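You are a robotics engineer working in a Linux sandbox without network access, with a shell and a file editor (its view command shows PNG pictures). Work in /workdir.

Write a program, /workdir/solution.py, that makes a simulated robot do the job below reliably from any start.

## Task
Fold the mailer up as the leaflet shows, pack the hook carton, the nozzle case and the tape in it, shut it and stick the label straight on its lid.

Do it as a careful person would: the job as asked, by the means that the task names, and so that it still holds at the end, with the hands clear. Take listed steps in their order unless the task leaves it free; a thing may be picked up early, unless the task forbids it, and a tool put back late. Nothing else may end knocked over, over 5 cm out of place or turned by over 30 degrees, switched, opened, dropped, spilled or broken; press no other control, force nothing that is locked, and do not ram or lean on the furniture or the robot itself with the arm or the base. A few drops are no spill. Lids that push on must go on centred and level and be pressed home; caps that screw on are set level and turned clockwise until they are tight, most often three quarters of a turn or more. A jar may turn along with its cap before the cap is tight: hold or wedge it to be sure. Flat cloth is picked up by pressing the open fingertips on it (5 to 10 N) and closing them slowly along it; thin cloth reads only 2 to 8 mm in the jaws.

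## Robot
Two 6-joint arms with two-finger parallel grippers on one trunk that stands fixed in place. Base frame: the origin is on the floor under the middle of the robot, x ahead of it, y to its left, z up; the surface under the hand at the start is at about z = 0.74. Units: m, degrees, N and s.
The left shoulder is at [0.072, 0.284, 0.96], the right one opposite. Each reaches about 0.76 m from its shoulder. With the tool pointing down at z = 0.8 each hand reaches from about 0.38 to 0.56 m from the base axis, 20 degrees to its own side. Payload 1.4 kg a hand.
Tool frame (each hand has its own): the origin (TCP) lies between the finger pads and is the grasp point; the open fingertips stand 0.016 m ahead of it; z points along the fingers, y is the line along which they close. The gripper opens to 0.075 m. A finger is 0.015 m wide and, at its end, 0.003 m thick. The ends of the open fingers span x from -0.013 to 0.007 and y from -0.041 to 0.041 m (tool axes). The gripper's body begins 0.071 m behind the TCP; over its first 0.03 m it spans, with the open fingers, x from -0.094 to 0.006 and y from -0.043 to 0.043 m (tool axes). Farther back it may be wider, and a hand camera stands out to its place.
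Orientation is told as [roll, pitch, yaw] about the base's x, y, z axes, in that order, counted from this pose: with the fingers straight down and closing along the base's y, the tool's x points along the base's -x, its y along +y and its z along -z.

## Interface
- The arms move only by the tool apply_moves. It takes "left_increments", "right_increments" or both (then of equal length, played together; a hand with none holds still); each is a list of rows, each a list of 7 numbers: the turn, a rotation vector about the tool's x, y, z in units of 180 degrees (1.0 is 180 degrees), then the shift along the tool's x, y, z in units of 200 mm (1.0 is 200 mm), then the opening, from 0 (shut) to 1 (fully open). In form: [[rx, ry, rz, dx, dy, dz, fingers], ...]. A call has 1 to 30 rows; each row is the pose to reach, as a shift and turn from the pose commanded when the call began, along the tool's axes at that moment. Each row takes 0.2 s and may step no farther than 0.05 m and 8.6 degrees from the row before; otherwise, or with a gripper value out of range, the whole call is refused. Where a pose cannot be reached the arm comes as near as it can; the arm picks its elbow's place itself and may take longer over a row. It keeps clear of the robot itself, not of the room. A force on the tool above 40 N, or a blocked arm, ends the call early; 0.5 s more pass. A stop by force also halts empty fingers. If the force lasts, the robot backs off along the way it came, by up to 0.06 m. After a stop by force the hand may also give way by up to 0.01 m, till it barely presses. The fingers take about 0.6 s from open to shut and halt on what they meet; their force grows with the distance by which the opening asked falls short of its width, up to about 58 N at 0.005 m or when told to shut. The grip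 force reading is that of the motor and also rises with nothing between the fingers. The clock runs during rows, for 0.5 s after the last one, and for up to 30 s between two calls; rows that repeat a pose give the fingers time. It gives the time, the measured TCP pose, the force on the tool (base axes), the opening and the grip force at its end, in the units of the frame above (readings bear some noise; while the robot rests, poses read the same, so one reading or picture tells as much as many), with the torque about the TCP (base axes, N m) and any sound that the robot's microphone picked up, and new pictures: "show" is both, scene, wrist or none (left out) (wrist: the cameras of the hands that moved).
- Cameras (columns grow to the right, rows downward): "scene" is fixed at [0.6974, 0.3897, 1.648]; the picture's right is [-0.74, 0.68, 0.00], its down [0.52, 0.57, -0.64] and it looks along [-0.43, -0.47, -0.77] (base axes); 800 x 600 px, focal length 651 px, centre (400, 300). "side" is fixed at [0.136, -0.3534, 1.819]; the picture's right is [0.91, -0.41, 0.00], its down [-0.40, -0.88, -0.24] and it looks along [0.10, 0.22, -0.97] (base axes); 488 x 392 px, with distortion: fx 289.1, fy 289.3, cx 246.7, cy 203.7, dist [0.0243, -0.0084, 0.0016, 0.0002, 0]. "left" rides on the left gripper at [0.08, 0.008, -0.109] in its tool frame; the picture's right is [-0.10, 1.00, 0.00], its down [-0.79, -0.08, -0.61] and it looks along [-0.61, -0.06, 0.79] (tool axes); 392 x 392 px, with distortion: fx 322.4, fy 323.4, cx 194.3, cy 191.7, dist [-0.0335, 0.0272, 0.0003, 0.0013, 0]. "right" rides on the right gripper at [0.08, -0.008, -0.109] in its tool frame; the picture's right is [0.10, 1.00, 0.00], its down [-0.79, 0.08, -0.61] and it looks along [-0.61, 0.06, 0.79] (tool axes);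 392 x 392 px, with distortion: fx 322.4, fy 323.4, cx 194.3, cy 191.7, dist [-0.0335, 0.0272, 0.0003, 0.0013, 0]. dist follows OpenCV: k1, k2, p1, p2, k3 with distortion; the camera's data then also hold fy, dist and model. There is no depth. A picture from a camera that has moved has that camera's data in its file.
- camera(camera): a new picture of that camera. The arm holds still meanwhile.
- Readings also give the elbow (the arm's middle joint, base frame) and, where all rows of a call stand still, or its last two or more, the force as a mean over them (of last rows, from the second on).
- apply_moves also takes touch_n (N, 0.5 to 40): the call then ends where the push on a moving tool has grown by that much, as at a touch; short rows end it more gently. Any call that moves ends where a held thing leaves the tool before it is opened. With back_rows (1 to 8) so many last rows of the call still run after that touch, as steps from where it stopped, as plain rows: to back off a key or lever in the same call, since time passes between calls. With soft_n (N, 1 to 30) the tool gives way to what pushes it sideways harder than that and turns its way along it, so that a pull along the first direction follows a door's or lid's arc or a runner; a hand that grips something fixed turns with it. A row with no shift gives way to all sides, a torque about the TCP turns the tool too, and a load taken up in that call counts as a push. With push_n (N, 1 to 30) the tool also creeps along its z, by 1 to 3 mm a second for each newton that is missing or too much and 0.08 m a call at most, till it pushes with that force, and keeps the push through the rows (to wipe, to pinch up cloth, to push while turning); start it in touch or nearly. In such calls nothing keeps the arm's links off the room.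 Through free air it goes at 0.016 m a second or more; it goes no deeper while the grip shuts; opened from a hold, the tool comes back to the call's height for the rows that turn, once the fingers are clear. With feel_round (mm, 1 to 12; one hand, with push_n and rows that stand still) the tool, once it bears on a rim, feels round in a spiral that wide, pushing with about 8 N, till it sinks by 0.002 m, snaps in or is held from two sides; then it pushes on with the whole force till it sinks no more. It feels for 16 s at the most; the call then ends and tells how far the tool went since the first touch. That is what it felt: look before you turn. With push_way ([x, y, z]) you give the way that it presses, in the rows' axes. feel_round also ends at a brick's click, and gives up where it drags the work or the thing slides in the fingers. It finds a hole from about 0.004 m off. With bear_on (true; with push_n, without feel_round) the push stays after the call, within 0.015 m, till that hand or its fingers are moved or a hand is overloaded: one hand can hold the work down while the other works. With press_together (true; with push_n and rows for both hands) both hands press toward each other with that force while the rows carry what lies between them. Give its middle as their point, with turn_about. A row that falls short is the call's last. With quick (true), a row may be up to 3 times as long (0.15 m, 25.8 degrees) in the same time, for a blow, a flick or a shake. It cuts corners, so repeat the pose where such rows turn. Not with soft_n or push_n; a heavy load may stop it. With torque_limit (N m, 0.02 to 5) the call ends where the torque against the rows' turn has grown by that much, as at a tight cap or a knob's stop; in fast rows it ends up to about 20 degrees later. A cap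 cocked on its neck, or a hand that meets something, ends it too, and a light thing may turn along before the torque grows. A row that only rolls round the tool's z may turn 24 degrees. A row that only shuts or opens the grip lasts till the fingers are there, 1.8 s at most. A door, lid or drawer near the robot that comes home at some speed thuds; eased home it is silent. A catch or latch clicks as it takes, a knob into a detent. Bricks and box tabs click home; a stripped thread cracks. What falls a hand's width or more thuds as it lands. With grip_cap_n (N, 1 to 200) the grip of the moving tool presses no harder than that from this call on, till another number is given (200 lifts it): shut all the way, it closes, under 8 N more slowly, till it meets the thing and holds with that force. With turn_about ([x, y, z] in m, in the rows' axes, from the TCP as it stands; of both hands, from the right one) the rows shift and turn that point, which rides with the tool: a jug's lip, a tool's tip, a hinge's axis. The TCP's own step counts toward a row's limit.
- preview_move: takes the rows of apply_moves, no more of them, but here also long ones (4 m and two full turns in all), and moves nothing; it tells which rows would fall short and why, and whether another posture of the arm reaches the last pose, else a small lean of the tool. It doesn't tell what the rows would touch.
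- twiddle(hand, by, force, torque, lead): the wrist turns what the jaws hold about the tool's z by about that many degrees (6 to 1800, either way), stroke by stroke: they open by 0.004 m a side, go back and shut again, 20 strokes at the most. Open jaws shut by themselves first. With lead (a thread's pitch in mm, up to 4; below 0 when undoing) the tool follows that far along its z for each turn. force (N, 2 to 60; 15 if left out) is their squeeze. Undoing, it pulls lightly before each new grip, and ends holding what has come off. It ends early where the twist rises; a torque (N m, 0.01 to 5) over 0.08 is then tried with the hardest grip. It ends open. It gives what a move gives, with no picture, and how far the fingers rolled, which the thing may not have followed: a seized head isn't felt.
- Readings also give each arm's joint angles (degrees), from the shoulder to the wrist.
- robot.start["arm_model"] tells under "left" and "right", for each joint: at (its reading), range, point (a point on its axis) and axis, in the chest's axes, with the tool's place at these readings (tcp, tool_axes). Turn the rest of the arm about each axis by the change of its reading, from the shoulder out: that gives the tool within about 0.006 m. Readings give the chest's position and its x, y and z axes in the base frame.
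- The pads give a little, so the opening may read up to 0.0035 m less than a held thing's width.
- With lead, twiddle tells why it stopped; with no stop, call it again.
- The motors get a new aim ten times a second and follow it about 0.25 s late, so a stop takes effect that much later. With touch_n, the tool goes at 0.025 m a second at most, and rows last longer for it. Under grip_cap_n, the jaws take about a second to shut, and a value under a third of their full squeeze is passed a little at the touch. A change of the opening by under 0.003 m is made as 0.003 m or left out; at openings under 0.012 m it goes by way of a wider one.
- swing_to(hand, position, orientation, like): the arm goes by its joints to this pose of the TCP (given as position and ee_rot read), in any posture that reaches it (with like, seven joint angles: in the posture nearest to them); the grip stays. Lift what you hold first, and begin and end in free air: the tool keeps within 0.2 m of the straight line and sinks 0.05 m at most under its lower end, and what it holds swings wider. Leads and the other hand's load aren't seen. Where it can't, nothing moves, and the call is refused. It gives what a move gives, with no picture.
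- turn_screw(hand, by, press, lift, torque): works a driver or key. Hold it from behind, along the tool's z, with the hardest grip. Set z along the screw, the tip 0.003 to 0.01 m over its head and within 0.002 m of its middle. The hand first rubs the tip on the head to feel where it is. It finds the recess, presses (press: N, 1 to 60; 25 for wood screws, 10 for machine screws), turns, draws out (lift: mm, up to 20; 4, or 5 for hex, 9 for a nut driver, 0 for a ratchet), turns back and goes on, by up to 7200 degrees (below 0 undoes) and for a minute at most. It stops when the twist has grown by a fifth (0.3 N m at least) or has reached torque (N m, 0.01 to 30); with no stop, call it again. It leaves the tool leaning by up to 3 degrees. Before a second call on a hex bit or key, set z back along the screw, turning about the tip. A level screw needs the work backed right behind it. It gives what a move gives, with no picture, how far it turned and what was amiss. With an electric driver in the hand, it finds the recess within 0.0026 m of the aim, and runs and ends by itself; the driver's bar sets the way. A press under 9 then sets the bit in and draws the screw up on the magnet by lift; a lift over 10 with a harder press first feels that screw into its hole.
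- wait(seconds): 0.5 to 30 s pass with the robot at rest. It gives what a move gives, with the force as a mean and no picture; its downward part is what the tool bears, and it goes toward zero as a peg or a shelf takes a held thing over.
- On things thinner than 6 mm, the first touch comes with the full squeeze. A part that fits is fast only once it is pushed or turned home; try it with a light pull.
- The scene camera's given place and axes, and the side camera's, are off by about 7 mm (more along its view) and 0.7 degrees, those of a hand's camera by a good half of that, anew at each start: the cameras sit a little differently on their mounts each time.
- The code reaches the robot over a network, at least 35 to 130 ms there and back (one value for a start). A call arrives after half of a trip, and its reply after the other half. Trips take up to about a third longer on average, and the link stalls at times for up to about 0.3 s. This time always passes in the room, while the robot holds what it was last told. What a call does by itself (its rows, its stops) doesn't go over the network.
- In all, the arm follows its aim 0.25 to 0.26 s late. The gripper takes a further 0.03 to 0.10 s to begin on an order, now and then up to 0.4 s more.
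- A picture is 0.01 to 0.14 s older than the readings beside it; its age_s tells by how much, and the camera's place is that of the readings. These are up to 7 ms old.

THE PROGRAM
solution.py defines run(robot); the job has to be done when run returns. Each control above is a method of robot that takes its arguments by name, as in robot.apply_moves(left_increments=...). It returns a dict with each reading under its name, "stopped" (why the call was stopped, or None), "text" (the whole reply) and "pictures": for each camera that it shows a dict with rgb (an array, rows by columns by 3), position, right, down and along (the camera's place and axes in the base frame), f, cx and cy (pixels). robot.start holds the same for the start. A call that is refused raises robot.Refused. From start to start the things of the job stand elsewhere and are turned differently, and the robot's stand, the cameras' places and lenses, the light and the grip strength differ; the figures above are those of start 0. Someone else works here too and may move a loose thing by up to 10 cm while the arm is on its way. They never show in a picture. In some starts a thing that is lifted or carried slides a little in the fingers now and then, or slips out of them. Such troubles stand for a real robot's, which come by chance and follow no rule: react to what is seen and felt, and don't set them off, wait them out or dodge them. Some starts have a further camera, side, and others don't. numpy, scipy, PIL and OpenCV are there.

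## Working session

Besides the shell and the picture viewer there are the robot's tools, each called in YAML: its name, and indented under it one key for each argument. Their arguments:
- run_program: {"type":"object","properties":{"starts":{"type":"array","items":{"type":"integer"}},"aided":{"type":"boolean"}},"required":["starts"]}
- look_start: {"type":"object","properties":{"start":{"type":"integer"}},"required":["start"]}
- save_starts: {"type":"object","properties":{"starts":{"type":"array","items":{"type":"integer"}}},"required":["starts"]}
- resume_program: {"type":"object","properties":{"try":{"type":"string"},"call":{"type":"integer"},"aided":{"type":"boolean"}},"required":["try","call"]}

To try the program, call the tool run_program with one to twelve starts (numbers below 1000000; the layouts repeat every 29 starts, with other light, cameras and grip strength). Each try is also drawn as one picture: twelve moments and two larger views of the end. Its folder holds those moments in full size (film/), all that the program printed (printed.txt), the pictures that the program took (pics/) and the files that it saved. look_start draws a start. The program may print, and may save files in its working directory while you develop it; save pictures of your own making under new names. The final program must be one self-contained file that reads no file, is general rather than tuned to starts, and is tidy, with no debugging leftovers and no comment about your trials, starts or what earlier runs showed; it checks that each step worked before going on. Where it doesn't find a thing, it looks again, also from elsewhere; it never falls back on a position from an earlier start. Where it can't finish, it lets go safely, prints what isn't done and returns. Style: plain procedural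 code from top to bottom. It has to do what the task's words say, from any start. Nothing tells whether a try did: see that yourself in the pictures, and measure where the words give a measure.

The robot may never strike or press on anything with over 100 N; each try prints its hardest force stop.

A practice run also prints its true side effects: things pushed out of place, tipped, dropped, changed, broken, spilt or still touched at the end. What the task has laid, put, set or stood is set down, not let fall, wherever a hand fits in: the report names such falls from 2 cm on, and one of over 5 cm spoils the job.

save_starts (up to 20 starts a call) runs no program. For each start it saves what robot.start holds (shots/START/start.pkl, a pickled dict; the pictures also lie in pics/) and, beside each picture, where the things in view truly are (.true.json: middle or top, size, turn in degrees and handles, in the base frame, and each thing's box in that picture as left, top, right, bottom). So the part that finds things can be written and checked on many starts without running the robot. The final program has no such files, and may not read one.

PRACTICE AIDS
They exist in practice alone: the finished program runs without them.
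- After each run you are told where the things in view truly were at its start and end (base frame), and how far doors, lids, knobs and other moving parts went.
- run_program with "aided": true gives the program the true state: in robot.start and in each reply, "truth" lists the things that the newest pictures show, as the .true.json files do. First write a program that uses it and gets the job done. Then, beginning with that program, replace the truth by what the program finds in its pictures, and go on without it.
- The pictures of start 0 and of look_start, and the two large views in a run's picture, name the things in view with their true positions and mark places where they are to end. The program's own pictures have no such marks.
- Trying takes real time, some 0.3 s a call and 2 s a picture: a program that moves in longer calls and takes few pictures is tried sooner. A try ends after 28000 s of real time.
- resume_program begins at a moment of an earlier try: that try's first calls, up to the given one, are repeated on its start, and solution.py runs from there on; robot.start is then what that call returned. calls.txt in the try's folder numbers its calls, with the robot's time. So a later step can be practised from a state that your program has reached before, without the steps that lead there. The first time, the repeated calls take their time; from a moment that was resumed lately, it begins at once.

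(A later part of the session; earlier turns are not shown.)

```bash
cd /workdir; ls; cat src/a_base.py; cat src/c_frame.py
```

```text
__pycache__
dev
mk.sh
pics
runs
shots
solution.py
src
start0
v
"""Fold a roll-end mailer, pack three things in it, shut it and label it.

Lengths are in metres unless a name or comment says mm; angles are in degrees.
The mailer's frame has its origin on the table under the middle of the base panel,
u toward the lid, v to the left and z up.
"""
from collections import namedtuple
from types import SimpleNamespace

import cv2
import numpy as np
from scipy.ndimage import map_coordinates
from scipy.optimize import least_squares
from scipy.spatial.transform import Rotation

HANDS = ("left", "right")
SIGN = {"left": 1, "right": -1}
OTHER = {"left": "right", "right": "left"}
TABLE = 0.74
JAW = 0.075
X, Y, Z = np.eye(3)
DOWN = np.diag([-1.0, 1.0, -1.0])
TIP = np.array([0.0, 0.0, 0.016])
LIMITS = np.array([[-148, 173], [-88, 118], [25, 175], [-88, 88], [2, 178], [-118, 118]], float)
UPPER_ARM, FOREARM, WRIST_LINK = 0.264, (0.245, 0.06), 0.074
WRIST = np.array([-0.044, 0.0, -0.1663])

S = SimpleNamespace()


class Failed(Exception):
    """A step that did not work and cannot be made good."""


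# ---------------------------------------------------------------- geometry

def turn(axis, degrees):
    """Rotation matrix about a unit axis."""
    return cv2.Rodrigues(np.asarray(axis, float) * np.radians(degrees))[0]


def turn_of(R):
    """Rotation vector of a matrix, in degrees."""
    return Rotation.from_matrix(R).as_rotvec(degrees=True)


def unit(v):
    return np.asarray(v, float) / np.linalg.norm(v)


def from_angles(angles):
    return Rotation.from_euler("xyz", angles, degrees=True).as_matrix() @ DOWN


# ---------------------------------------------------------------- arms

def joints(hand, p, R):
    """Joint angles for a tool pose, or None beyond the arm's length."""
    s = SIGN[hand]
    wrist = p + R @ WRIST - [0.06, 0.3 * s, 0.96]
    heading = np.arctan2(wrist[1], wrist[0])
    out = np.array([np.cos(heading), np.sin(heading), 0.0])
    across = np.array([-out[1], out[0], 0.0])
    pitch = np.arctan2(R[:, 2] @ out, R[2, 2]) % (2 * np.pi)
    link = np.sin(pitch) * out + np.cos(pitch) * Z
    hinge = np.cos(pitch) * -out + np.sin(pitch) * Z
    end = wrist - WRIST_LINK * link
    r, h, fore = end @ out - 0.02, end[2], np.hypot(*FOREARM)
    cosine = (r * r + h * h - UPPER_ARM ** 2 - fore ** 2) / (2 * UPPER_ARM * fore)
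    if abs(cosine) > 1:
        return None
    bend = np.arccos(cosine)
    shoulder = np.arctan2(r, h) - np.arctan2(fore * np.sin(bend), UPPER_ARM + fore * np.cos(bend))
    elbow = bend + np.arctan2(FOREARM[1], FOREARM[0])
    lean = np.pi / 2 + s * np.arcsin(np.clip(R[:, 2] @ across, -1, 1))
    roll = s * np.arctan2(-R[:, 1] @ hinge, -R[:, 0] @ hinge)
    return np.degrees([-s * heading, shoulder, elbow, pitch - shoulder - elbow, lean, roll])


def tool_pose(hand, q):
    s = SIGN[hand]
    R = turn(Z, -s * q[0])
    p = np.array([0.06, 0.3 * s, 0.96]) + 0.02 * R[:, 0]
    R = R @ turn(Y, q[1])
    p = p + UPPER_ARM * R[:, 2]
    R = R @ turn(Y, q[2])
    p = p + R @ [-FOREARM[1], 0, FOREARM[0]]
    R = R @ turn(Y, q[3])
    p = p + WRIST_LINK * R[:, 2]
    R = R @ turn(X, -s * (q[4] - 90)) @ turn(Z, -s * q[5])
    return p - R @ WRIST, R


def room(hand, p, R):
    """Degrees left to the nearest joint limit at this pose."""
    q = joints(hand, p, R)
    return -90.0 if q is None else min((q - LIMITS[:, 0]).min(), (LIMITS[:, 1] - q).min())


def true_pose(hand, p, R, errors=None):
    """Where the tool really is when the motors read this pose.

    The errors are six joint offsets, a shift of the arm's foot (mm) and the sag of two joints.
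    """
    e = S.errors[hand] if errors is None else errors
    q = joints(hand, p, R)
    if q is None:
        return p, R
    q = q + e[:6]
    q[2] += e[9] * np.sin(np.radians(q[1] + q[2]))
    q[3] += e[10] * np.sin(np.radians(q[1] + q[2] + q[3]))
    p, R = tool_pose(hand, q)
    return p + e[6:9] / 1000, R


def read_pose(hand, p, R):
    """The pose to command so that the tool really gets to this one."""
    aim_p, aim_R = p, R
    for _ in range(3):
        got_p, got_R = true_pose(hand, aim_p, aim_R)
        aim_p, aim_R = aim_p + p - got_p, R @ got_R.T @ aim_R
    return aim_p, Rotation.from_matrix(aim_R).as_matrix()


def reading(hand):
    return np.array(S.last[hand + "_position"]), from_angles(S.last[hand + "_ee_rot"])


def where(hand):
    """The true pose of the TCP now."""
    return true_pose(hand, *reading(hand))


def aim(hand):
    """The true pose that the hand was last sent to."""
    return true_pose(hand, *S.command[hand])


def rows_between(ways, step, swing):
    """Cut each hand's list of (place, axes, opening) into equally many short rows."""
    rows = {hand: [] for hand in ways}
    now = {hand: aim(hand) for hand in ways}
    for index in range(max(len(way) for way in ways.values())):
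        goal = {hand: way[min(index, len(way) - 1)] for hand, way in ways.items()}
        shift = {hand: goal[hand][0] - now[hand][0] for hand in ways}
        spin = {hand: turn_of(goal[hand][1] @ now[hand][1].T) for hand in ways}
        count = max(max(np.linalg.norm(shift[h]) / step, np.linalg.norm(spin[h]) / swing) for h in ways)
        count = max(1, int(np.ceil(count - 0.01)))
        for hand in ways:
            for part in np.arange(1, count + 1) / count:
                pose = now[hand][0] + part * shift[hand], turn(spin[hand], part) @ now[hand][1]
                rows[hand].append((*read_pose(hand, *pose), goal[hand][2]))
            now[hand] = goal[hand][:2]
    return rows


def move(ways, step=0.035, swing=7.5, rest=0, **options):
    """Take one or both hands through their waypoints; False if they stopped or fell short."""
    rows = rows_between(ways, step, swing)
    for hand in rows:
        rows[hand] += rows[hand][-1:] * rest
    for first in range(0, len(next(iter(rows.values()))), 30):
        increments = {}
        for hand in rows:
            p0, R0 = S.command[hand]
            increments[hand + "_increments"] = [
                [*(turn_of(R0.T @ R) / 180), *(R0.T @ (p - p0) / 0.2), float(np.clip(opening / JAW, 0, 1))]
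                for p, R, opening in rows[hand][first:first + 30]]
        S.last = S.robot.apply_moves(**increments, **options)
        fell_short = False
        for hand in rows:
            p, R, S.opening[hand] = rows[hand][first:first + 30][-1]
            short = hand + " hand out of reach" in S.last["text"]
            S.command[hand] = reading(hand) if S.last["stopped"] or short else (p, R)
            fell_short |= short
        if S.last["stopped"] or fell_short:
            return False
    return True


def go(hand, p, R, opening=None, **options):
    return move({hand: [(p, R, S.opening[hand] if opening is None else opening)]}, **options)


def park_pose(hand):
    return np.array([0.29, 0.38 * SIGN[hand], 0.97]), DOWN, S.opening[hand]


def begin(robot):
    S.robot, S.last = robot, robot.start
    S.command = {hand: reading(hand) for hand in HANDS}
    S.opening = {hand: S.last[hand + "_opening"] for hand in HANDS}
    S.errors = {hand: np.zeros(17) for hand in HANDS}
    S.fixed = {name: camera_of(picture) for name, picture in robot.start["pictures"].items() if name not in HANDS}
    S.mount = {}
    for hand in HANDS:
        camera, (p, R) = camera_of(robot.start["pictures"][hand]), reading(hand)
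        S.mount[hand] = camera._replace(p=R.T @ (camera.p - p), R=R.T @ camera.R)


# ---------------------------------------------------------------- poses in the mailer's frame

def stance(yaw=0.0, ahead=0.0, left=0.0):
    """Tool axes in the mailer's frame: turned about the vertical, then pointing so far ahead and to the left."""
    return turn(Y, -ahead) @ turn(X, left) @ turn(Z, yaw) @ DOWN


def at(point, axes, opening=0.0, finger=0):
    """Waypoint that puts the fingertips (or with finger +1 or -1, that one's pad) at a point given in mm."""
    origin, frame = frame_of(S.pose)
    R = frame @ axes
    return origin + frame @ point / 1000 - R @ (TIP + finger * opening / 2 * Y), R, opening
```

```bash
cd /workdir; cat src/b_cam.py; cat dev/devlib.py; cat dev/e1.py; cat mk.sh; cat dev/load.py; cat dev/show.py
```

```text
# ---------------------------------------------------------------- cameras

Camera = namedtuple("Camera", "p R focal centre dist")
View = namedtuple("View", "name camera rgb")


def camera_of(picture):
    axes = Rotation.from_matrix(np.column_stack([picture[k] for k in ("right", "down", "along")])).as_matrix()
    return Camera(np.array(picture["position"], float), axes,
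                  np.array([picture["f"], picture.get("fy", picture["f"])]),
                  np.array([picture["cx"], picture["cy"]]), np.array(picture.get("dist", np.zeros(5)), float))


def nudged(camera, change):
    """The camera shifted (mm) and turned (degrees) along its parent's axes."""
    return camera._replace(p=camera.p + change[:3] / 1000, R=turn(change[3:], 1) @ camera.R)


def hand_camera(hand, read, errors=None):
    e = S.errors[hand] if errors is None else errors
    p, R = true_pose(hand, *read, e)
    mount = nudged(S.mount[hand], e[11:])
    return mount._replace(p=p + R @ mount.p, R=R @ mount.R)


def project(camera, points):
    """Pixels of points; those behind the camera or far outside its view land off the picture."""
    local = (points - camera.p) @ camera.R
    depth = np.maximum(local[..., 2], 1e-3)
    x, y = np.clip(local[..., 0] / depth, -1.5, 1.5), np.clip(local[..., 1] / depth, -1.5, 1.5)
    k1, k2, p1, p2, k3 = camera.dist
    r2 = x * x + y * y
    gain = 1 + r2 * (k1 + r2 * (k2 + r2 * k3))
    bent = np.stack([x * gain + 2 * p1 * x * y + p2 * (r2 + 2 * x * x),
                     y * gain + p1 * (r2 + 2 * y * y) + 2 * p2 * x * y], -1)
    return bent * camera.focal + camera.centre


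def look(name):
    rgb = S.robot.camera(camera=name)["pictures"][name]["rgb"]
    return View(name, hand_camera(name, reading(name)) if name in HANDS else S.fixed[name], rgb)


def top_view(view, centre, z, half, cell):
    """The picture laid onto a level plane: rows run along x, columns along y. Also where it has data."""
    steps = np.arange(-round(half / cell), round(half / cell) + 1) * cell
    x, y = np.meshgrid(centre[0] + steps, centre[1] + steps, indexing="ij")
    pixels = project(view.camera, np.stack([x, y, np.full_like(x, z)], -1)).astype(np.float32)
    seen = ((pixels >= 0) & (pixels <= np.array(view.rgb.shape[1::-1]) - 1)).all(-1)
    return cv2.remap(view.rgb, pixels[..., 0], pixels[..., 1], cv2.INTER_LINEAR).astype(np.float32), seen


# ---------------------------------------------------------------- the flat blank

BOARD = 0.003
# Left half of the blank's outline (u, v in mm), in runs that have card on their right.
OUTLINE = [
    [(-118.5, 11), (-118.5, 89)],
    [(-116.5, 91), (-114.8, 115.3), (-100.6, 139.5), (-60, 139.5)],
    [(-55.1, 143), (-55.1, 158)],
    [(-51.2, 160), (-47.8, 227.3), (-42, 227.3)],
    [(-14, 227.3), (14, 227.3)],
    [(42, 227.3), (47.8, 227.3), (51.2, 160)],
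    [(55.1, 158), (55.1, 143)],
    [(60, 139.5), (100.6, 139.5), (114.8, 115.3), (115.7, 104)],
    [(127.4, 102.8), (135.4, 113.6), (148.6, 126.4), (165.3, 138), (196.8, 138), (216.5, 84)],
    [(226, 77.5), (263, 77.5), (272.6, 74.4), (279.5, 67.4), (282.8, 58), (282.8, 0)]]
SLOTS = [[(17, 84.5), (39, 84.5)], [(39, 89), (17, 89)], [(-39, 84.5), (-17, 84.5)], [(-17, 89), (-39, 89)]]


def frame_of(pose):
    """Origin and axes of the mailer from its x, y and yaw."""
    return np.array([pose[0], pose[1], TABLE]), turn(Z, pose[2])


def outline_points(pose):
    """Points along the flat blank's upper edge, and the way out of the card at each."""
    points, normals = [], []
    for line in OUTLINE + SLOTS:
        for a, b in zip(np.array(line[:-1], float), np.array(line[1:], float)):
            length, along = np.linalg.norm(b - a), unit(b - a)
            count = max(1, int((length - 3) / 4))
            for distance in 1.5 + (length - 3) * (np.arange(count) + 0.5) / count:
                for mirror in ([1, 1, 1], [1, -1, 1]):
                    points.append(np.r_[(a + distance * along) / 1000, BOARD] * mirror)
                    normals.append(np.r_[-along[1], along[0], 0] * mirror)
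    origin, axes = frame_of(pose)
    return np.array(points) @ axes.T + origin, np.array(normals) @ axes.T


def find_blank(views):
    """Rough x, y and yaw of the blank, by sliding its shape over the card-coloured part of the table."""
    cell, half, centre = 0.005, 0.7, (0.4, 0.0)
    votes = 0
    for view in views:
        rgb, seen = top_view(view, centre, TABLE, half, cell)
        warmth, bright = np.log((rgb[..., 0] + 5) / (rgb[..., 2] + 5)), rgb.mean(-1)
        lit = seen & (bright > 70)
        warmth -= np.percentile(warmth[lit], 25)
        votes = votes + (lit & (warmth > 0.25) & (warmth < 0.9)) * 1.0 - (lit & (warmth < 0.18) & (bright < 215))
    side = np.array([corner for line in OUTLINE for corner in line]) / 1000
    shape = np.vstack([side, side[::-1] * [1, -1]])
    best = (-np.inf, None)
    for yaw in range(-60, 61, 2):
        inside = np.zeros((131, 131), np.uint8)
        cv2.fillPoly(inside, [np.int32((shape @ turn(Z, yaw)[:2, :2].T / cell + 65)[:, ::-1] * 16)], 1, shift=4)
        rim = cv2.dilate(inside, np.ones((11, 11), np.uint8)) - inside
        score = cv2.filter2D(np.float32(votes), -1, np.float32(inside) - 1.5 * rim, borderType=cv2.BORDER_CONSTANT)
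        row, column = np.unravel_index(score.argmax(), score.shape)
        if score.max() / inside.sum() > best[0]:
            best = (score.max() / inside.sum(), np.r_[centre + np.array([row, column]) * cell - half, yaw])
    return best


def fit_outline(view, pose, reach=40):
    """The camera's true place that puts the blank's outline on its edges in the picture.

    Gives the camera, the covariance of its place (mm, degrees) and how many edge points agree.
    """
    smooth = cv2.GaussianBlur(np.float32(view.rgb), (0, 0), 0.7)
    warmth, bright = smooth[..., 0] - smooth[..., 2], smooth.mean(-1)
    points, normals = outline_points(pose)
    change = np.zeros(6)
    for span in [r for r in (40, 25, 15, 8, 5, 3, 3) if r <= reach]:
        camera = nudged(view.camera, change)
        pixels = project(camera, points)
        along = project(camera, points + 0.001 * np.cross(normals, Z)) - pixels
        out = np.c_[-along[:, 1], along[:, 0]] / (np.linalg.norm(along, axis=1, keepdims=True) + 1e-9)
        out *= np.sign(((project(camera, points + 0.001 * normals) - pixels) * out).sum(1, keepdims=True))
        offsets = np.arange(-span - 3, span + 3.01, 0.5)
        line = (pixels[:, None] + offsets[:, None] * out[:, None])[..., ::-1].transpose(2, 0, 1)
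        warm, light = (map_coordinates(layer, line, order=1, cval=np.nan) for layer in (warmth, bright))
        drop = np.nan_to_num((warm[:, 4:-8] - warm[:, 8:-4]) * (light[:, 12:] > 70) * (light[:, :-12] > 90))
        shift, strength = peak(drop, offsets[6:-6])
        found = strength > 15
        if found.sum() < 20:
            return view.camera, None, 0
        edge = (pixels + shift[:, None] * out)[found]

        def misses(x):
            return ((project(nudged(view.camera, x), points[found]) - edge) * out[found]).sum(1)

        prior = np.diag([1 / 20 ** 2] * 3 + [1 / 6 ** 2] * 3) * max(1, span / 3) ** 3
        change, covariance = robust_steps(misses, change, prior, max(0.5, span / 5))
    return nudged(view.camera, change), covariance, int((np.abs(misses(change)) < 0.7).sum())


def peak(profiles, offsets):
    """Place and height of each row's highest value; no height where that lies at an end."""
    rows, top = np.arange(len(profiles)), profiles.argmax(1)
    inner = np.clip(top, 1, profiles.shape[1] - 2)
    before, height, after = (profiles[rows, inner + k] for k in (-1, 0, 1))
    fraction = np.clip(0.5 * (before - after) / np.minimum(before + after - 2 * height, -1e-6), -1, 1)
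    return offsets[inner] + fraction * (offsets[1] - offsets[0]), height * (top == inner)


def robust_steps(misses, x, prior, scale, count=4):
    """Gauss-Newton steps that give little weight to misses far over the scale."""
    for _ in range(count):
        miss = misses(x)
        slopes = np.column_stack([(misses(x + 0.01 * e) - miss) / 0.01 for e in np.eye(len(x))])
        weight = 1 / (1 + (miss / scale) ** 2)
        normal = slopes.T @ (weight[:, None] * slopes) + prior
        x = x - np.linalg.solve(normal, slopes.T @ (weight * miss) + prior @ x)
    return x, np.linalg.inv(normal)


# ---------------------------------------------------------------- calibration

FINGERTIPS = np.array([[0.006, -0.039, 0.016], [0.006, 0.039, 0.016]])
ERROR_SIZES = np.array([2] * 6 + [6] * 3 + [0.7] * 2 + [4] * 3 + [0.7] * 3, float)


def fingertip_pixels(hand, views):
    """The ends of the open fingers: they stay dark while the background changes."""
    lightest = np.sort([np.float32(view.rgb).mean(-1) for view in views], 0)[-len(views) // 3]
    tips = []
    for guess in project(S.mount[hand], FINGERTIPS):
        left, top = np.int32(guess) - 40
        patch = cv2.resize(lightest[top:top + 85, left:left + 80], None, fx=4, fy=4, interpolation=cv2.INTER_CUBIC)
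        dark = patch < (np.percentile(patch, 3) + np.median(patch[:100])) / 2
        _, labels, boxes, _ = cv2.connectedComponentsWithStats(np.uint8(dark))
        finger = 1 + boxes[1:, cv2.CC_STAT_AREA].argmax()
        end = boxes[finger, cv2.CC_STAT_TOP]
        tips.append([left + (np.where(labels[end + 8] == finger)[0].mean() + 0.5) / 4 - 0.5, top + end / 4 - 0.5])
    return np.array(tips)


def viewing_poses(hand, pose):
    """Tool poses of many kinds from which the hand's camera sees much of the blank."""
    s, (origin, axes) = SIGN[hand], frame_of(pose)
    poses = []
    for u, v, yaw, ahead, inward in [
            (50, 70, -15, 0, 0), (60, 30, 20, -25, 0), (30, 60, 45, 15, 10), (80, 60, 60, -10, 30), (20, 20, 85, 0, 0),
            (40, 60, 90, 30, -5), (60, 90, 115, -10, -10), (70, 20, 110, 10, 35), (40, 100, 55, 5, -20)]:
        R = axes @ turn(Y, -ahead) @ turn(X, -s * inward) @ turn(Z, -s * yaw) @ DOWN
        target = origin + axes @ [u / 1000, s * v / 1000, 0]
        toward_shoulder = unit([0.06, 0.3 * s, TABLE] - target)
        sight = R @ [-0.5, 0, 0.866]
        for retreat in np.arange(0, 0.16, 0.02):
            camera = target + retreat * toward_shoulder + sight * 0.25 / sight[2]
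            p = camera - R @ S.mount[hand].p
            if room(hand, p, R) > 5 and camera[0] > 0.2 and p[2] > TABLE + 0.09:
                poses.append((p, R))
                break
    return poses


def survey(hand, pose):
    """Look at the blank from all round; for each view the reading and the camera's place in the mailer's frame."""
    origin, axes = frame_of(pose)
    views, sightings = [], []
    for p, R in viewing_poses(hand, pose):
        go(hand, p, R, JAW, step=0.045, rest=1)
        views.append(look(hand))
        camera, covariance, count = fit_outline(views[-1], pose)
        if count >= 50:
            spread = np.kron(np.eye(2), axes)
            covariance = spread.T @ covariance @ spread * 0.3 + np.diag([1.0] * 3 + [0.04] * 3)
            sightings.append((reading(hand), axes.T @ (camera.p - origin), axes.T @ camera.R,
                              np.linalg.cholesky(np.linalg.inv(covariance)).T))
    if len(sightings) < 4:
        raise Failed("the mailer is not seen well enough by the %s hand" % hand)
    return sightings, fingertip_pixels(hand, views)


def calibrate(pose, surveys):
    """Set both arms' errors from their surveys, and give the mailer's pose in the frame that they then share."""
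    def misses(x):
        origin, axes = frame_of(pose + x[:3] * [0.001, 0.001, 1])
        parts = [x[:3] / [15, 15, 2]]
        for hand, errors in zip(HANDS, x[3:].reshape(2, -1)):
            sightings, tips = surveys[hand]
            parts += [errors / ERROR_SIZES, (project(nudged(S.mount[hand], errors[11:]), FINGERTIPS) - tips).ravel() / 0.5]
            for read, p, R, weight in sightings:
                camera = hand_camera(hand, read, errors)
                parts.append(weight @ np.r_[(axes.T @ (camera.p - origin) - p) * 1000, turn_of(axes.T @ camera.R @ R.T)])
        return np.concatenate(parts)

    fit = least_squares(misses, np.zeros(37), loss="soft_l1", f_scale=2.0, diff_step=None, max_nfev=25)
    S.errors = dict(zip(HANDS, fit.x[3:].reshape(2, -1)))
    return pose + fit.x[:3] * [0.001, 0.001, 1]


def find_mailer():
    """Find the blank and use it as the target that calibrates the arms and the fixed cameras."""
    move({hand: [park_pose(hand)] for hand in HANDS}, step=0.045)
    views = [look(name) for name in S.fixed]
    score, pose = find_blank(views)
    surveys = {}
    for hand in HANDS:
        surveys[hand] = survey(hand, pose)
        go(hand, *park_pose(hand), step=0.045)
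    S.pose = calibrate(pose, surveys)
    for view in views:
        camera, _, count = fit_outline(view, S.pose, reach=15)
        if count >= 80:
            S.fixed[view.name] = camera


# ---------------------------------------------------------------- dev only
import pickle, time, os
np.set_printoptions(precision=1, suppress=True, linewidth=200)
LOG = []
_T0 = time.time()
_look0 = look
def look(name):
    r = S.robot.camera(camera=name)
    v = View(name, hand_camera(name, reading(name)) if name in HANDS else S.fixed[name], r["pictures"][name]["rgb"])
    S.truth = r.get("truth")
    LOG.append(dict(tag=getattr(S, "tag", ""), name=name, cam=tuple(v.camera), rgb=v.rgb, truth=S.truth, t=S.last["t"], hands={h: (*where(h), S.last[h + "_opening"]) for h in HANDS}, pose=getattr(S, "pose", None), folds=dict(getattr(S, "folds", {}))))
    return v
def dump():
    pickle.dump(LOG, open("log.pkl", "wb"))
class Counting:
    def __init__(self, robot, n=0): self.r = robot; self.n = n; self.start = robot.start
    def __getattr__(self, k):
        f = getattr(self.r, k)
        if k == "Refused": return f
        def g(**kw):
            self.n += 1
            return f(**kw)
        return g
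def checkpoint(name):
    d = {k: v for k, v in vars(S).items() if k != "robot"}
    d["last"] = {k: v for k, v in d["last"].items() if k != "pictures"}
    d["fixed"] = {k: tuple(v) for k, v in S.fixed.items()}; d["mount"] = {k: tuple(v) for k, v in S.mount.items()}
    d["calls"] = S.robot.n
    pickle.dump(d, open(f"ck_{name}.pkl", "wb"))
    print("CK", name, "call", S.robot.n, "t", S.last["t"], "wall %.0f" % (time.time() - _T0))
def restore(robot, path):
    vars(S).update(pickle.load(open(path, "rb")))
    S.fixed = {k: Camera(*v) for k, v in S.fixed.items()}; S.mount = {k: Camera(*v) for k, v in S.mount.items()}
    S.robot = Counting(robot, S.calls)
def local(p):
    o, A = frame_of(S.pose)
    return A.T @ (p - o) * 1000
def rep(tag, *hands):
    o, A = frame_of(S.pose)
    for h in hands or HANDS:
        p, R = where(h); pa, Ra = aim(h)
        print(tag, h[0], "tip", local(p + R @ TIP), "lag", A.T @ (p + R @ TIP - pa - Ra @ TIP) * 1000, "rot", A.T @ turn_of(R @ Ra.T), "F", A.T @ S.last[h + "_ft_force"], "op %.1f" % (S.last[h + "_opening"] * 1000), S.last["stopped"] or "", *[l for l in S.last["text"].split("\n") if "reach" in l or "sound" in l or "click" in l])
def angles(tag, *cams):
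    S.tag = tag; T = {}
    for c in cams or ("scene",):
        look(c)
        T.update({t["name"]: t for t in S.truth or []})
    m = T.get("mailer")
    short = lambda n: "".join(w[0] for w in n.split()[1:]).upper()
    print(tag, "TRUE", m and (np.round(np.array(m["centre"]) * 1000), m["yaw"] + 90, m["tilt"]), " ".join("%s=%.0f" % (short(n), t["now"]) for n, t in sorted(T.items()) if "now" in t and abs(t["now"]) > 1))
    return T
def run(robot):
    restore(robot, "/workdir/runs/007_start28/ck_cal.pkl")
    RR = stance(90, 0, 15)
    move({"right": [at([10, -50, 60], RR, JAW), at([10, -50, 15], RR, JAW)]}, rest=1)
    move({"right": [at([10, -50, -3], RR, JAW)]}, step=0.005, rest=1)
    R = stance(0, 0, -5); u = 80; e = 139.5; L = 49.5; push = 18
    w = lambda v, z, R=R, op=JAW: at([u, v, z], R, op, 1)
    def arc(a, r, off=1.5, pre=0, op=JAW, R=R):
        c, s = np.cos(np.radians(a)), np.sin(np.radians(a))
        return w(90 + r * c + off * s - pre, 1.5 + r * s - off * c, R, op)
    move({"left": [w(e + 3, 60), w(e + 3, 10)]}, rest=1)
    move({"left": [w(e + 3, -1)]}, step=0.004, rest=1)
    move({"left": [w(e - 4, 0), w(e - push, 1.5)]}, step=0.004, rest=1)
    move({"left": [arc(a, L, pre=p) for a, p in ((10, 17), (20, 15), (30, 12), (40, 9), (50, 6), (60, 5), (70, 4))]}, step=0.006); rep("lift", "left"); angles("lift", "left")
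    move({"left": [w(145, 45)]}); angles("off", "left")
    move({"left": [w(150, 45, op=0), w(150, 12, op=0)]})
    for top in (90, 90, 120, 150, 170):
        move({"left": [arc(a, 35, 4, op=0) for a in range(20, top + 1, 10)]}, step=0.01, rest=2); rep("in%d" % top, "left"); angles("in%d" % top, "left")
        move({"left": [arc(a, 35, 4, op=0) for a in range(top, 19, -10)]}, step=0.01); angles("off", "left")
    S.last = S.robot.wait(seconds=20); angles("wait", "left")
    checkpoint("a")
    dump()
#!/bin/bash
cd /workdir; cat src/*.py dev/devlib.py ${1:-dev/e1.py} > solution.py; python3 -m py_compile solution.py
import glob
exec("".join(open(f).read() for f in sorted(glob.glob("/workdir/src/*.py"))))
import pickle, json, sys, time
np.set_printoptions(precision=1, suppress=True, linewidth=200)
def start_of(st): return pickle.load(open(f"/workdir/shots/{st}/start.pkl", "rb"))
def truth_of(st):
    T = {}
    for f in glob.glob(f"/workdir/shots/{st}/pics/*.true.json"):
        for t in json.load(open(f))["things"]: T[t["name"]] = t
    return T
import sys, pickle, cv2, numpy as np, glob
run = sorted(glob.glob(f"/workdir/runs/{sys.argv[1]}*"))[-1]
L = pickle.load(open(run + "/log.pkl", "rb"))
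if len(sys.argv) == 2:
    print([(i, e["tag"], e["name"]) for i, e in enumerate(L)]); sys.exit()
idx = eval("list(" + sys.argv[2] + ")") if sys.argv[2] != "all" else range(len(L))
size = int(sys.argv[3]) if len(sys.argv) > 3 else 392
cols = int(sys.argv[4]) if len(sys.argv) > 4 else 4
sys.path.insert(0, "/workdir/dev"); exec(open("/workdir/dev/load.py").read())
ims = []
for i in idx:
    e = L[i]; im = e["rgb"][..., ::-1]
    if e["name"] in ("scene", "side"):
        cam = Camera(*e["cam"]); c = np.array([e["pose"][0] + 0.02, e["pose"][1], 0.8]); q = project(cam, c)
        r = cam.focal[0] * 0.22 / np.linalg.norm(c - cam.p)
        M = np.array([[size / 2 / r, 0, size / 2 - q[0] * size / 2 / r], [0, size / 2 / r, size / 2 - q[1] * size / 2 / r]])
        im = cv2.warpAffine(im, M, (size, size), flags=cv2.INTER_CUBIC)
    else: im = cv2.resize(im[::-1, ::-1], (size, size), interpolation=cv2.INTER_CUBIC)
    im = np.ascontiguousarray(im); cv2.putText(im, f"{i % len(L)} {e['tag']} {e['name']}", (3, 14), 0, 0.5, (0, 0, 255), 1); ims.append(im)
while len(ims) % cols and len(ims) > cols: ims.append(ims[0] * 0)
cv2.imwrite("/workdir/v/a.png", np.vstack([np.hstack(ims[i:i + cols]) for i in range(0, len(ims), cols)]))
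```

View /workdir/start0/pics/000_scene.png

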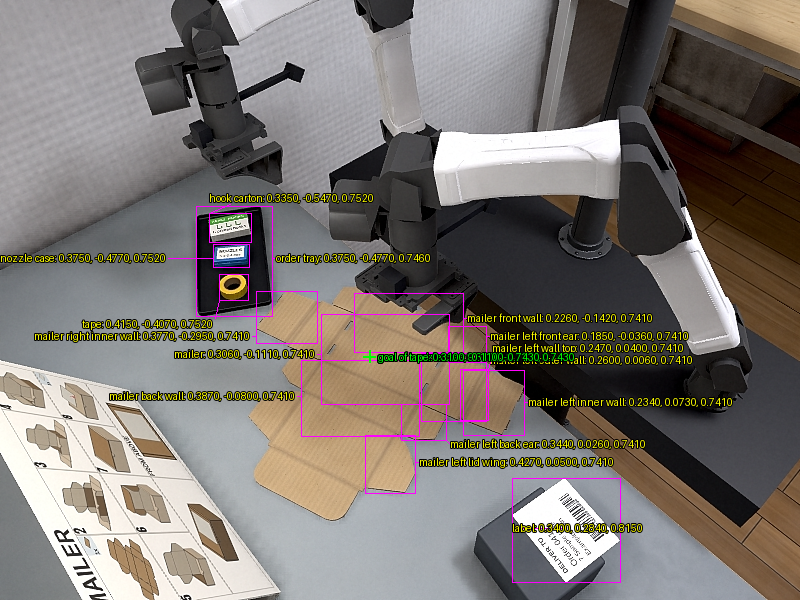

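```bash
cd /workdir; ls runs; ls v | head -80; cat runs/012*/printed.txt | head -40; python3 - <<'E'
import json,glob
T={}
for f in glob.glob("/workdir/shots/28/pics/*.true.json"):
    for t in json.load(open(f))["things"]: T[t["name"]] = t
for k,v in T.items(): print(k, {a:b for a,b in v.items() if a not in("name","box")})
E
```

```text
003_start28
004_start10
005_start28
006_start28
006_start3
007_start28
008_start28
009_start28
010_start28
011_start28
012_start28
013_start28
a.png
cal_006_start28.pkl
cal_006_start3.pkl
m0.png
m1.png
m2.png
lift l tip [79.6 92.3 27.6] lag [-0.4 14.1 -2.7] rot [ 3.5 -0.4 -0.8] F [ 3.   2.7 -0.4] op 75.0 
lift TRUE (array([330.,   2., 741.]), 4.0, 0) LBE=30
in l tip [79.  88.4 30.7] lag [-1.  20.8 -0.6] rot [ 5.  -0.4 -1.1] F [-3.7  8.9  4.2] op 75.0 
in TRUE (array([330.,   2., 741.]), 4.0, 0) LBE=37
in2 l tip [78.7 85.3 32.4] lag [-1.3 30.6  1.1] rot [ 7.  -0.2 -1.6] F [-1.8 10.6  6.5] op 75.0 
in2 TRUE (array([330.,   2., 741.]), 4.0, 0) LBE=42
off TRUE (array([330.,   2., 741.]), 4.0, 0) LBE=17
in80 l tip [ 81.4 120.   29.8] lag [ 1.4 40.   1.8] rot [ 9.7 -1.  -2. ] F [-0.1 11.2  6.7] op 0.0 
in80 TRUE (array([330.,  -4., 741.]), 3.0, 0) LBE=38
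off TRUE (array([330.,  -4., 741.]), 3.0, 0) LBE=25
in70 l tip [ 80.6 114.9  24.6] lag [ 0.6 44.9  2.6] rot [10.7 -1.  -2.2] F [ 1.3 12.8  9.3] op 0.0 
in70 TRUE (array([329., -10., 741.]), 3.0, 0) LBE=37
off TRUE (array([329., -10., 741.]), 3.0, 0) LBE=34
in60 l tip [ 79.5 119.1  14.9] lag [0. 0. 0.] rot [0. 0. 0.] F [ 3.  -2.1 -2.3] op 0.0 stopped in row 18 (right hand): the force on the tool passed its limit at 40 N (the readings are from after the stop); the commanded pose is now the measured one
in60 TRUE (array([327., -24., 741.]), 2.0, 0) LBE=26
off TRUE (array([328., -24., 741.]), 1.0, 0) LBE=34
in60 l tip [81.9 62.5  6.4] lag [1.9 2.5 1.4] rot [ 0.4 -0.5  0.3] F [-1.8  3.5  1.8] op 0.0 
in60 TRUE (array([318., -62., 742.]), -4.0, 0) LBE=18
off TRUE (array([318., -62., 741.]), -4.0, 0) LBE=28
wait TRUE (array([318., -62., 741.]), -4.0, 0) LBE=28
CK a call 63 t 90.7 wall 97
mailer {'centre': [0.33, 0.002, 0.741], 'size': [0.186, 0.108, 0.003], 'yaw': -86.0, 'tilt': 0, 'foot_top_z': [0.74, 0.743]}
hook carton {'centre': [0.574, -0.285, 0.752], 'size': [0.075, 0.048, 0.016], 'yaw': -83.0, 'tilt': 0, 'foot_top_z': [0.744, 0.76]}
mailer inside {'top': [0.334, 0.002, 0.743], 'size': [0.142, 0.081], 'yaw': -86.0}
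nozzle case {'centre': [0.494, -0.289, 0.752], 'size': [0.062, 0.04, 0.016], 'yaw': -93.0, 'tilt': 0, 'foot_top_z': [0.744, 0.76]}
tape {'centre': [0.414, -0.293, 0.752], 'size': [0.049, 0.049, 0.016], 'yaw': 93.0, 'tilt': 0, 'foot_top_z': [0.744, 0.76]}
label {'centre': [0.349, 0.374, 0.815], 'size': [0.1, 0.091, 0.0], 'yaw': -88.0, 'tilt': 0, 'foot_top_z': [0.814, 0.816]}
mailer left outer wall {'centre': [0.321, 0.127, 0.741], 'moves': 'turns', 'axis': [1.0, 0.07, 0.0], 'pivot': [0.323, 0.095, 0.741], 'now': -0.0, 'shut_open': [90.0, 0.0]}
mailer left wall top {'centre': [0.319, 0.163, 0.741], 'moves': 'turns', 'axis': [1.0, 0.07, 0.0], 'pivot': [0.319, 0.16, 0.741], 'now': 0.0, 'shut_open': [90.0, 0.0]}
mailer left back ear {'centre': [0.407, 0.121, 0.741], 'handles': [[0.402, 0.139, 0.741]], 'moves': 'turns', 'axis': [1.0, 0.07, 0.0], 'pivot': [0.411, 0.097, 0.741], 'now': 0.0, 'shut_open': [90.0, 0.0]}
mailer left front ear {'centre': [0.237, 0.109, 0.741], 'handles': [[0.24, 0.128, 0.741]], 'moves': 'turns', 'axis': [1.0, 0.07, 0.0], 'pivot': [0.237, 0.085, 0.741], 'now': -0.0, 'shut_open': [90.0, 0.0]}
mailer left inner wall {'centre': [0.316, 0.198, 0.741], 'handles': [[0.315, 0.222, 0.741]], 'moves': 'turns', 'axis': [1.0, 0.07, 0.0], 'pivot': [0.318, 0.166, 0.741], 'now': 0.0, 'shut_open': [90.0, 0.0]}
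mailer back wall {'centre': [0.416, 0.007, 0.741], 'moves': 'turns', 'axis': [0.07, -1.0, 0.0], 'pivot': [0.384, 0.005, 0.741], 'now': -0.0, 'shut_open': [90.0, 0.0]}
mailer front wall {'centre': [0.244, -0.004, 0.741], 'moves': 'turns', 'axis': [-0.07, 1.0, 0.0], 'pivot': [0.276, -0.002, 0.741], 'now': 0.0, 'shut_open': [90.0, 0.0]}
mailer left lid wing {'centre': [0.494, 0.119, 0.741], 'handles': [[0.502, 0.144, 0.741]], 'moves': 'turns', 'axis': [1.0, 0.07, 0.0], 'pivot': [0.494, 0.095, 0.741], 'now': 0.0, 'shut_open': [90.0, 0.0]}
mailer lid {'centre': [0.501, 0.013, 0.741], 'moves': 'turns', 'axis': [0.07, -1.0, 0.0], 'pivot': [0.448, 0.01, 0.741], 'now': -0.0, 'shut_open': [90.0, 0.0]}
mailer right outer wall {'centre': [0.338, -0.124, 0.741], 'moves': 'turns', 'axis': [-1.0, -0.07, 0.0], 'pivot': [0.336, -0.092, 0.741], 'now': -0.0, 'shut_open': [90.0, 0.0]}
```

```bash
cd /workdir; ls -la pics runs/003_start28/pics runs/004_start10/pics runs/005_start28/pics | head -80; ls dev
```

```text
pics:
total 8
drwxr-xr-x  2 agent agent 4096 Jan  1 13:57 .
drwxr-xr-x 10 agent agent 4096 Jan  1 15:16 ..

runs/003_start28/pics:
total 4000
drwxr-xr-x 2 agent agent   4096 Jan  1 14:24 .
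drwxr-xr-x 4 agent agent   4096 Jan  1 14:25 ..
-rw-r--r-- 1 agent agent    277 Jan  1  1970 000_left.json
-rw-r--r-- 1 agent agent 166073 Jan  1  1970 000_left.png
-rw-r--r-- 1 agent agent    276 Jan  1  1970 000_right.json
-rw-r--r-- 1 agent agent 211819 Jan  1  1970 000_right.png
-rw-r--r-- 1 agent agent    198 Jan  1  1970 000_scene.json
-rw-r--r-- 1 agent agent 658611 Jan  1  1970 000_scene.png
-rw-r--r-- 1 agent agent    276 Jan  1  1970 000_side.json
-rw-r--r-- 1 agent agent 276832 Jan  1  1970 000_side.png
-rw-r--r-- 1 agent agent    274 Jan  1  1970 002_left.json
-rw-r--r-- 1 agent agent 165175 Jan  1  1970 002_left.png
-rw-r--r-- 1 agent agent    276 Jan  1  1970 004_right.json
-rw-r--r-- 1 agent agent 213585 Jan  1  1970 004_right.png
-rw-r--r-- 1 agent agent    198 Jan  1  1970 005_scene.json
-rw-r--r-- 1 agent agent 662140 Jan  1  1970 005_scene.png
-rw-r--r-- 1 agent agent    281 Jan  1  1970 007_left.json
-rw-r--r-- 1 agent agent 170119 Jan  1  1970 007_left.png
-rw-r--r-- 1 agent agent    198 Jan  1  1970 008_scene.json
-rw-r--r-- 1 agent agent 662770 Jan  1  1970 008_scene.png
-rw-r--r-- 1 agent agent    279 Jan  1  1970 010_left.json
-rw-r--r-- 1 agent agent 173012 Jan  1  1970 010_left.png
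-rw-r--r-- 1 agent agent    198 Jan  1  1970 011_scene.json
-rw-r--r-- 1 agent agent 659909 Jan  1  1970 011_scene.png

runs/004_start10/pics:
total 1344
drwxr-xr-x 2 agent agent   4096 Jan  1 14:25 .
drwxr-xr-x 4 agent agent   4096 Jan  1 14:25 ..
-rw-r--r-- 1 agent agent    277 Jan  1  1970 000_left.json
-rw-r--r-- 1 agent agent 172371 Jan  1  1970 000_left.png
-rw-r--r-- 1 agent agent    278 Jan  1  1970 000_right.json
-rw-r--r-- 1 agent agent 230964 Jan  1  1970 000_right.png
-rw-r--r-- 1 agent agent    195 Jan  1  1970 000_scene.json
-rw-r--r-- 1 agent agent 674114 Jan  1  1970 000_scene.png
-rw-r--r-- 1 agent agent    275 Jan  1  1970 000_side.json
-rw-r--r-- 1 agent agent 262341 Jan  1  1970 000_side.png

runs/005_start28/pics:
total 2556
drwxr-xr-x 2 agent agent   4096 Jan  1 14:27 .
drwxr-xr-x 4 agent agent   4096 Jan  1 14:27 ..
-rw-r--r-- 1 agent agent    277 Jan  1  1970 000_left.json
-rw-r--r-- 1 agent agent 166073 Jan  1  1970 000_left.png
-rw-r--r-- 1 agent agent    276 Jan  1  1970 000_right.json
-rw-r--r-- 1 agent agent 211819 Jan  1  1970 000_right.png
-rw-r--r-- 1 agent agent    198 Jan  1  1970 000_scene.json
-rw-r--r-- 1 agent agent 658611 Jan  1  1970 000_scene.png
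-rw-r--r-- 1 agent agent    276 Jan  1  1970 000_side.json
-rw-r--r-- 1 agent agent 276832 Jan  1  1970 000_side.png
-rw-r--r-- 1 agent agent    279 Jan  1  1970 005_left.json
-rw-r--r-- 1 agent agent 175431 Jan  1  1970 005_left.png
-rw-r--r-- 1 agent agent    280 Jan  1  1970 008_left.json
-rw-r--r-- 1 agent agent 176596 Jan  1  1970 008_left.png
-rw-r--r-- 1 agent agent    279 Jan  1  1970 010_left.json
-rw-r--r-- 1 agent agent 176403 Jan  1  1970 010_left.png
-rw-r--r-- 1 agent agent    278 Jan  1  1970 012_left.json
-rw-r--r-- 1 agent agent 175572 Jan  1  1970 012_left.png
-rw-r--r-- 1 agent agent    278 Jan  1  1970 015_left.json
-rw-r--r-- 1 agent agent 175367 Jan  1  1970 015_left.png
-rw-r--r-- 1 agent agent    278 Jan  1  1970 017_left.json
-rw-r--r-- 1 agent agent 177078 Jan  1  1970 017_left.png
-rw-r--r-- 1 agent agent    279 Jan  1  1970 019_left.json
-rw-r--r-- 1 agent agent 174774 Jan  1  1970 019_left.png
cal0.py
cal1.py
devlib.py
e1.py
fit0.py
kin.py
lib0.py
load.py
refine.py
show.py
t1.py
tips.py
vis0.py
```

```bash
cd /workdir; python3 - <<'E'
import cv2,glob,numpy as np
fs=sorted(glob.glob("runs/005_start28/pics/*left.png"))+sorted(glob.glob("runs/003_start28/pics/*left.png"))
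print(fs)
ims=[cv2.resize(cv2.imread(f)[::-1,::-1],(260,260)) for f in fs]
while len(ims)%5: ims.append(ims[0]*0)
cv2.imwrite("v/a.png",np.vstack([np.hstack(ims[i:i+5]) for i in range(0,len(ims),5)]))
E
```

```text
['runs/005_start28/pics/000_left.png', 'runs/005_start28/pics/005_left.png', 'runs/005_start28/pics/008_left.png', 'runs/005_start28/pics/010_left.png', 'runs/005_start28/pics/012_left.png', 'runs/005_start28/pics/015_left.png', 'runs/005_start28/pics/017_left.png', 'runs/005_start28/pics/019_left.png', 'runs/003_start28/pics/000_left.png', 'runs/003_start28/pics/002_left.png', 'runs/003_start28/pics/007_left.png', 'runs/003_start28/pics/010_left.png']
```

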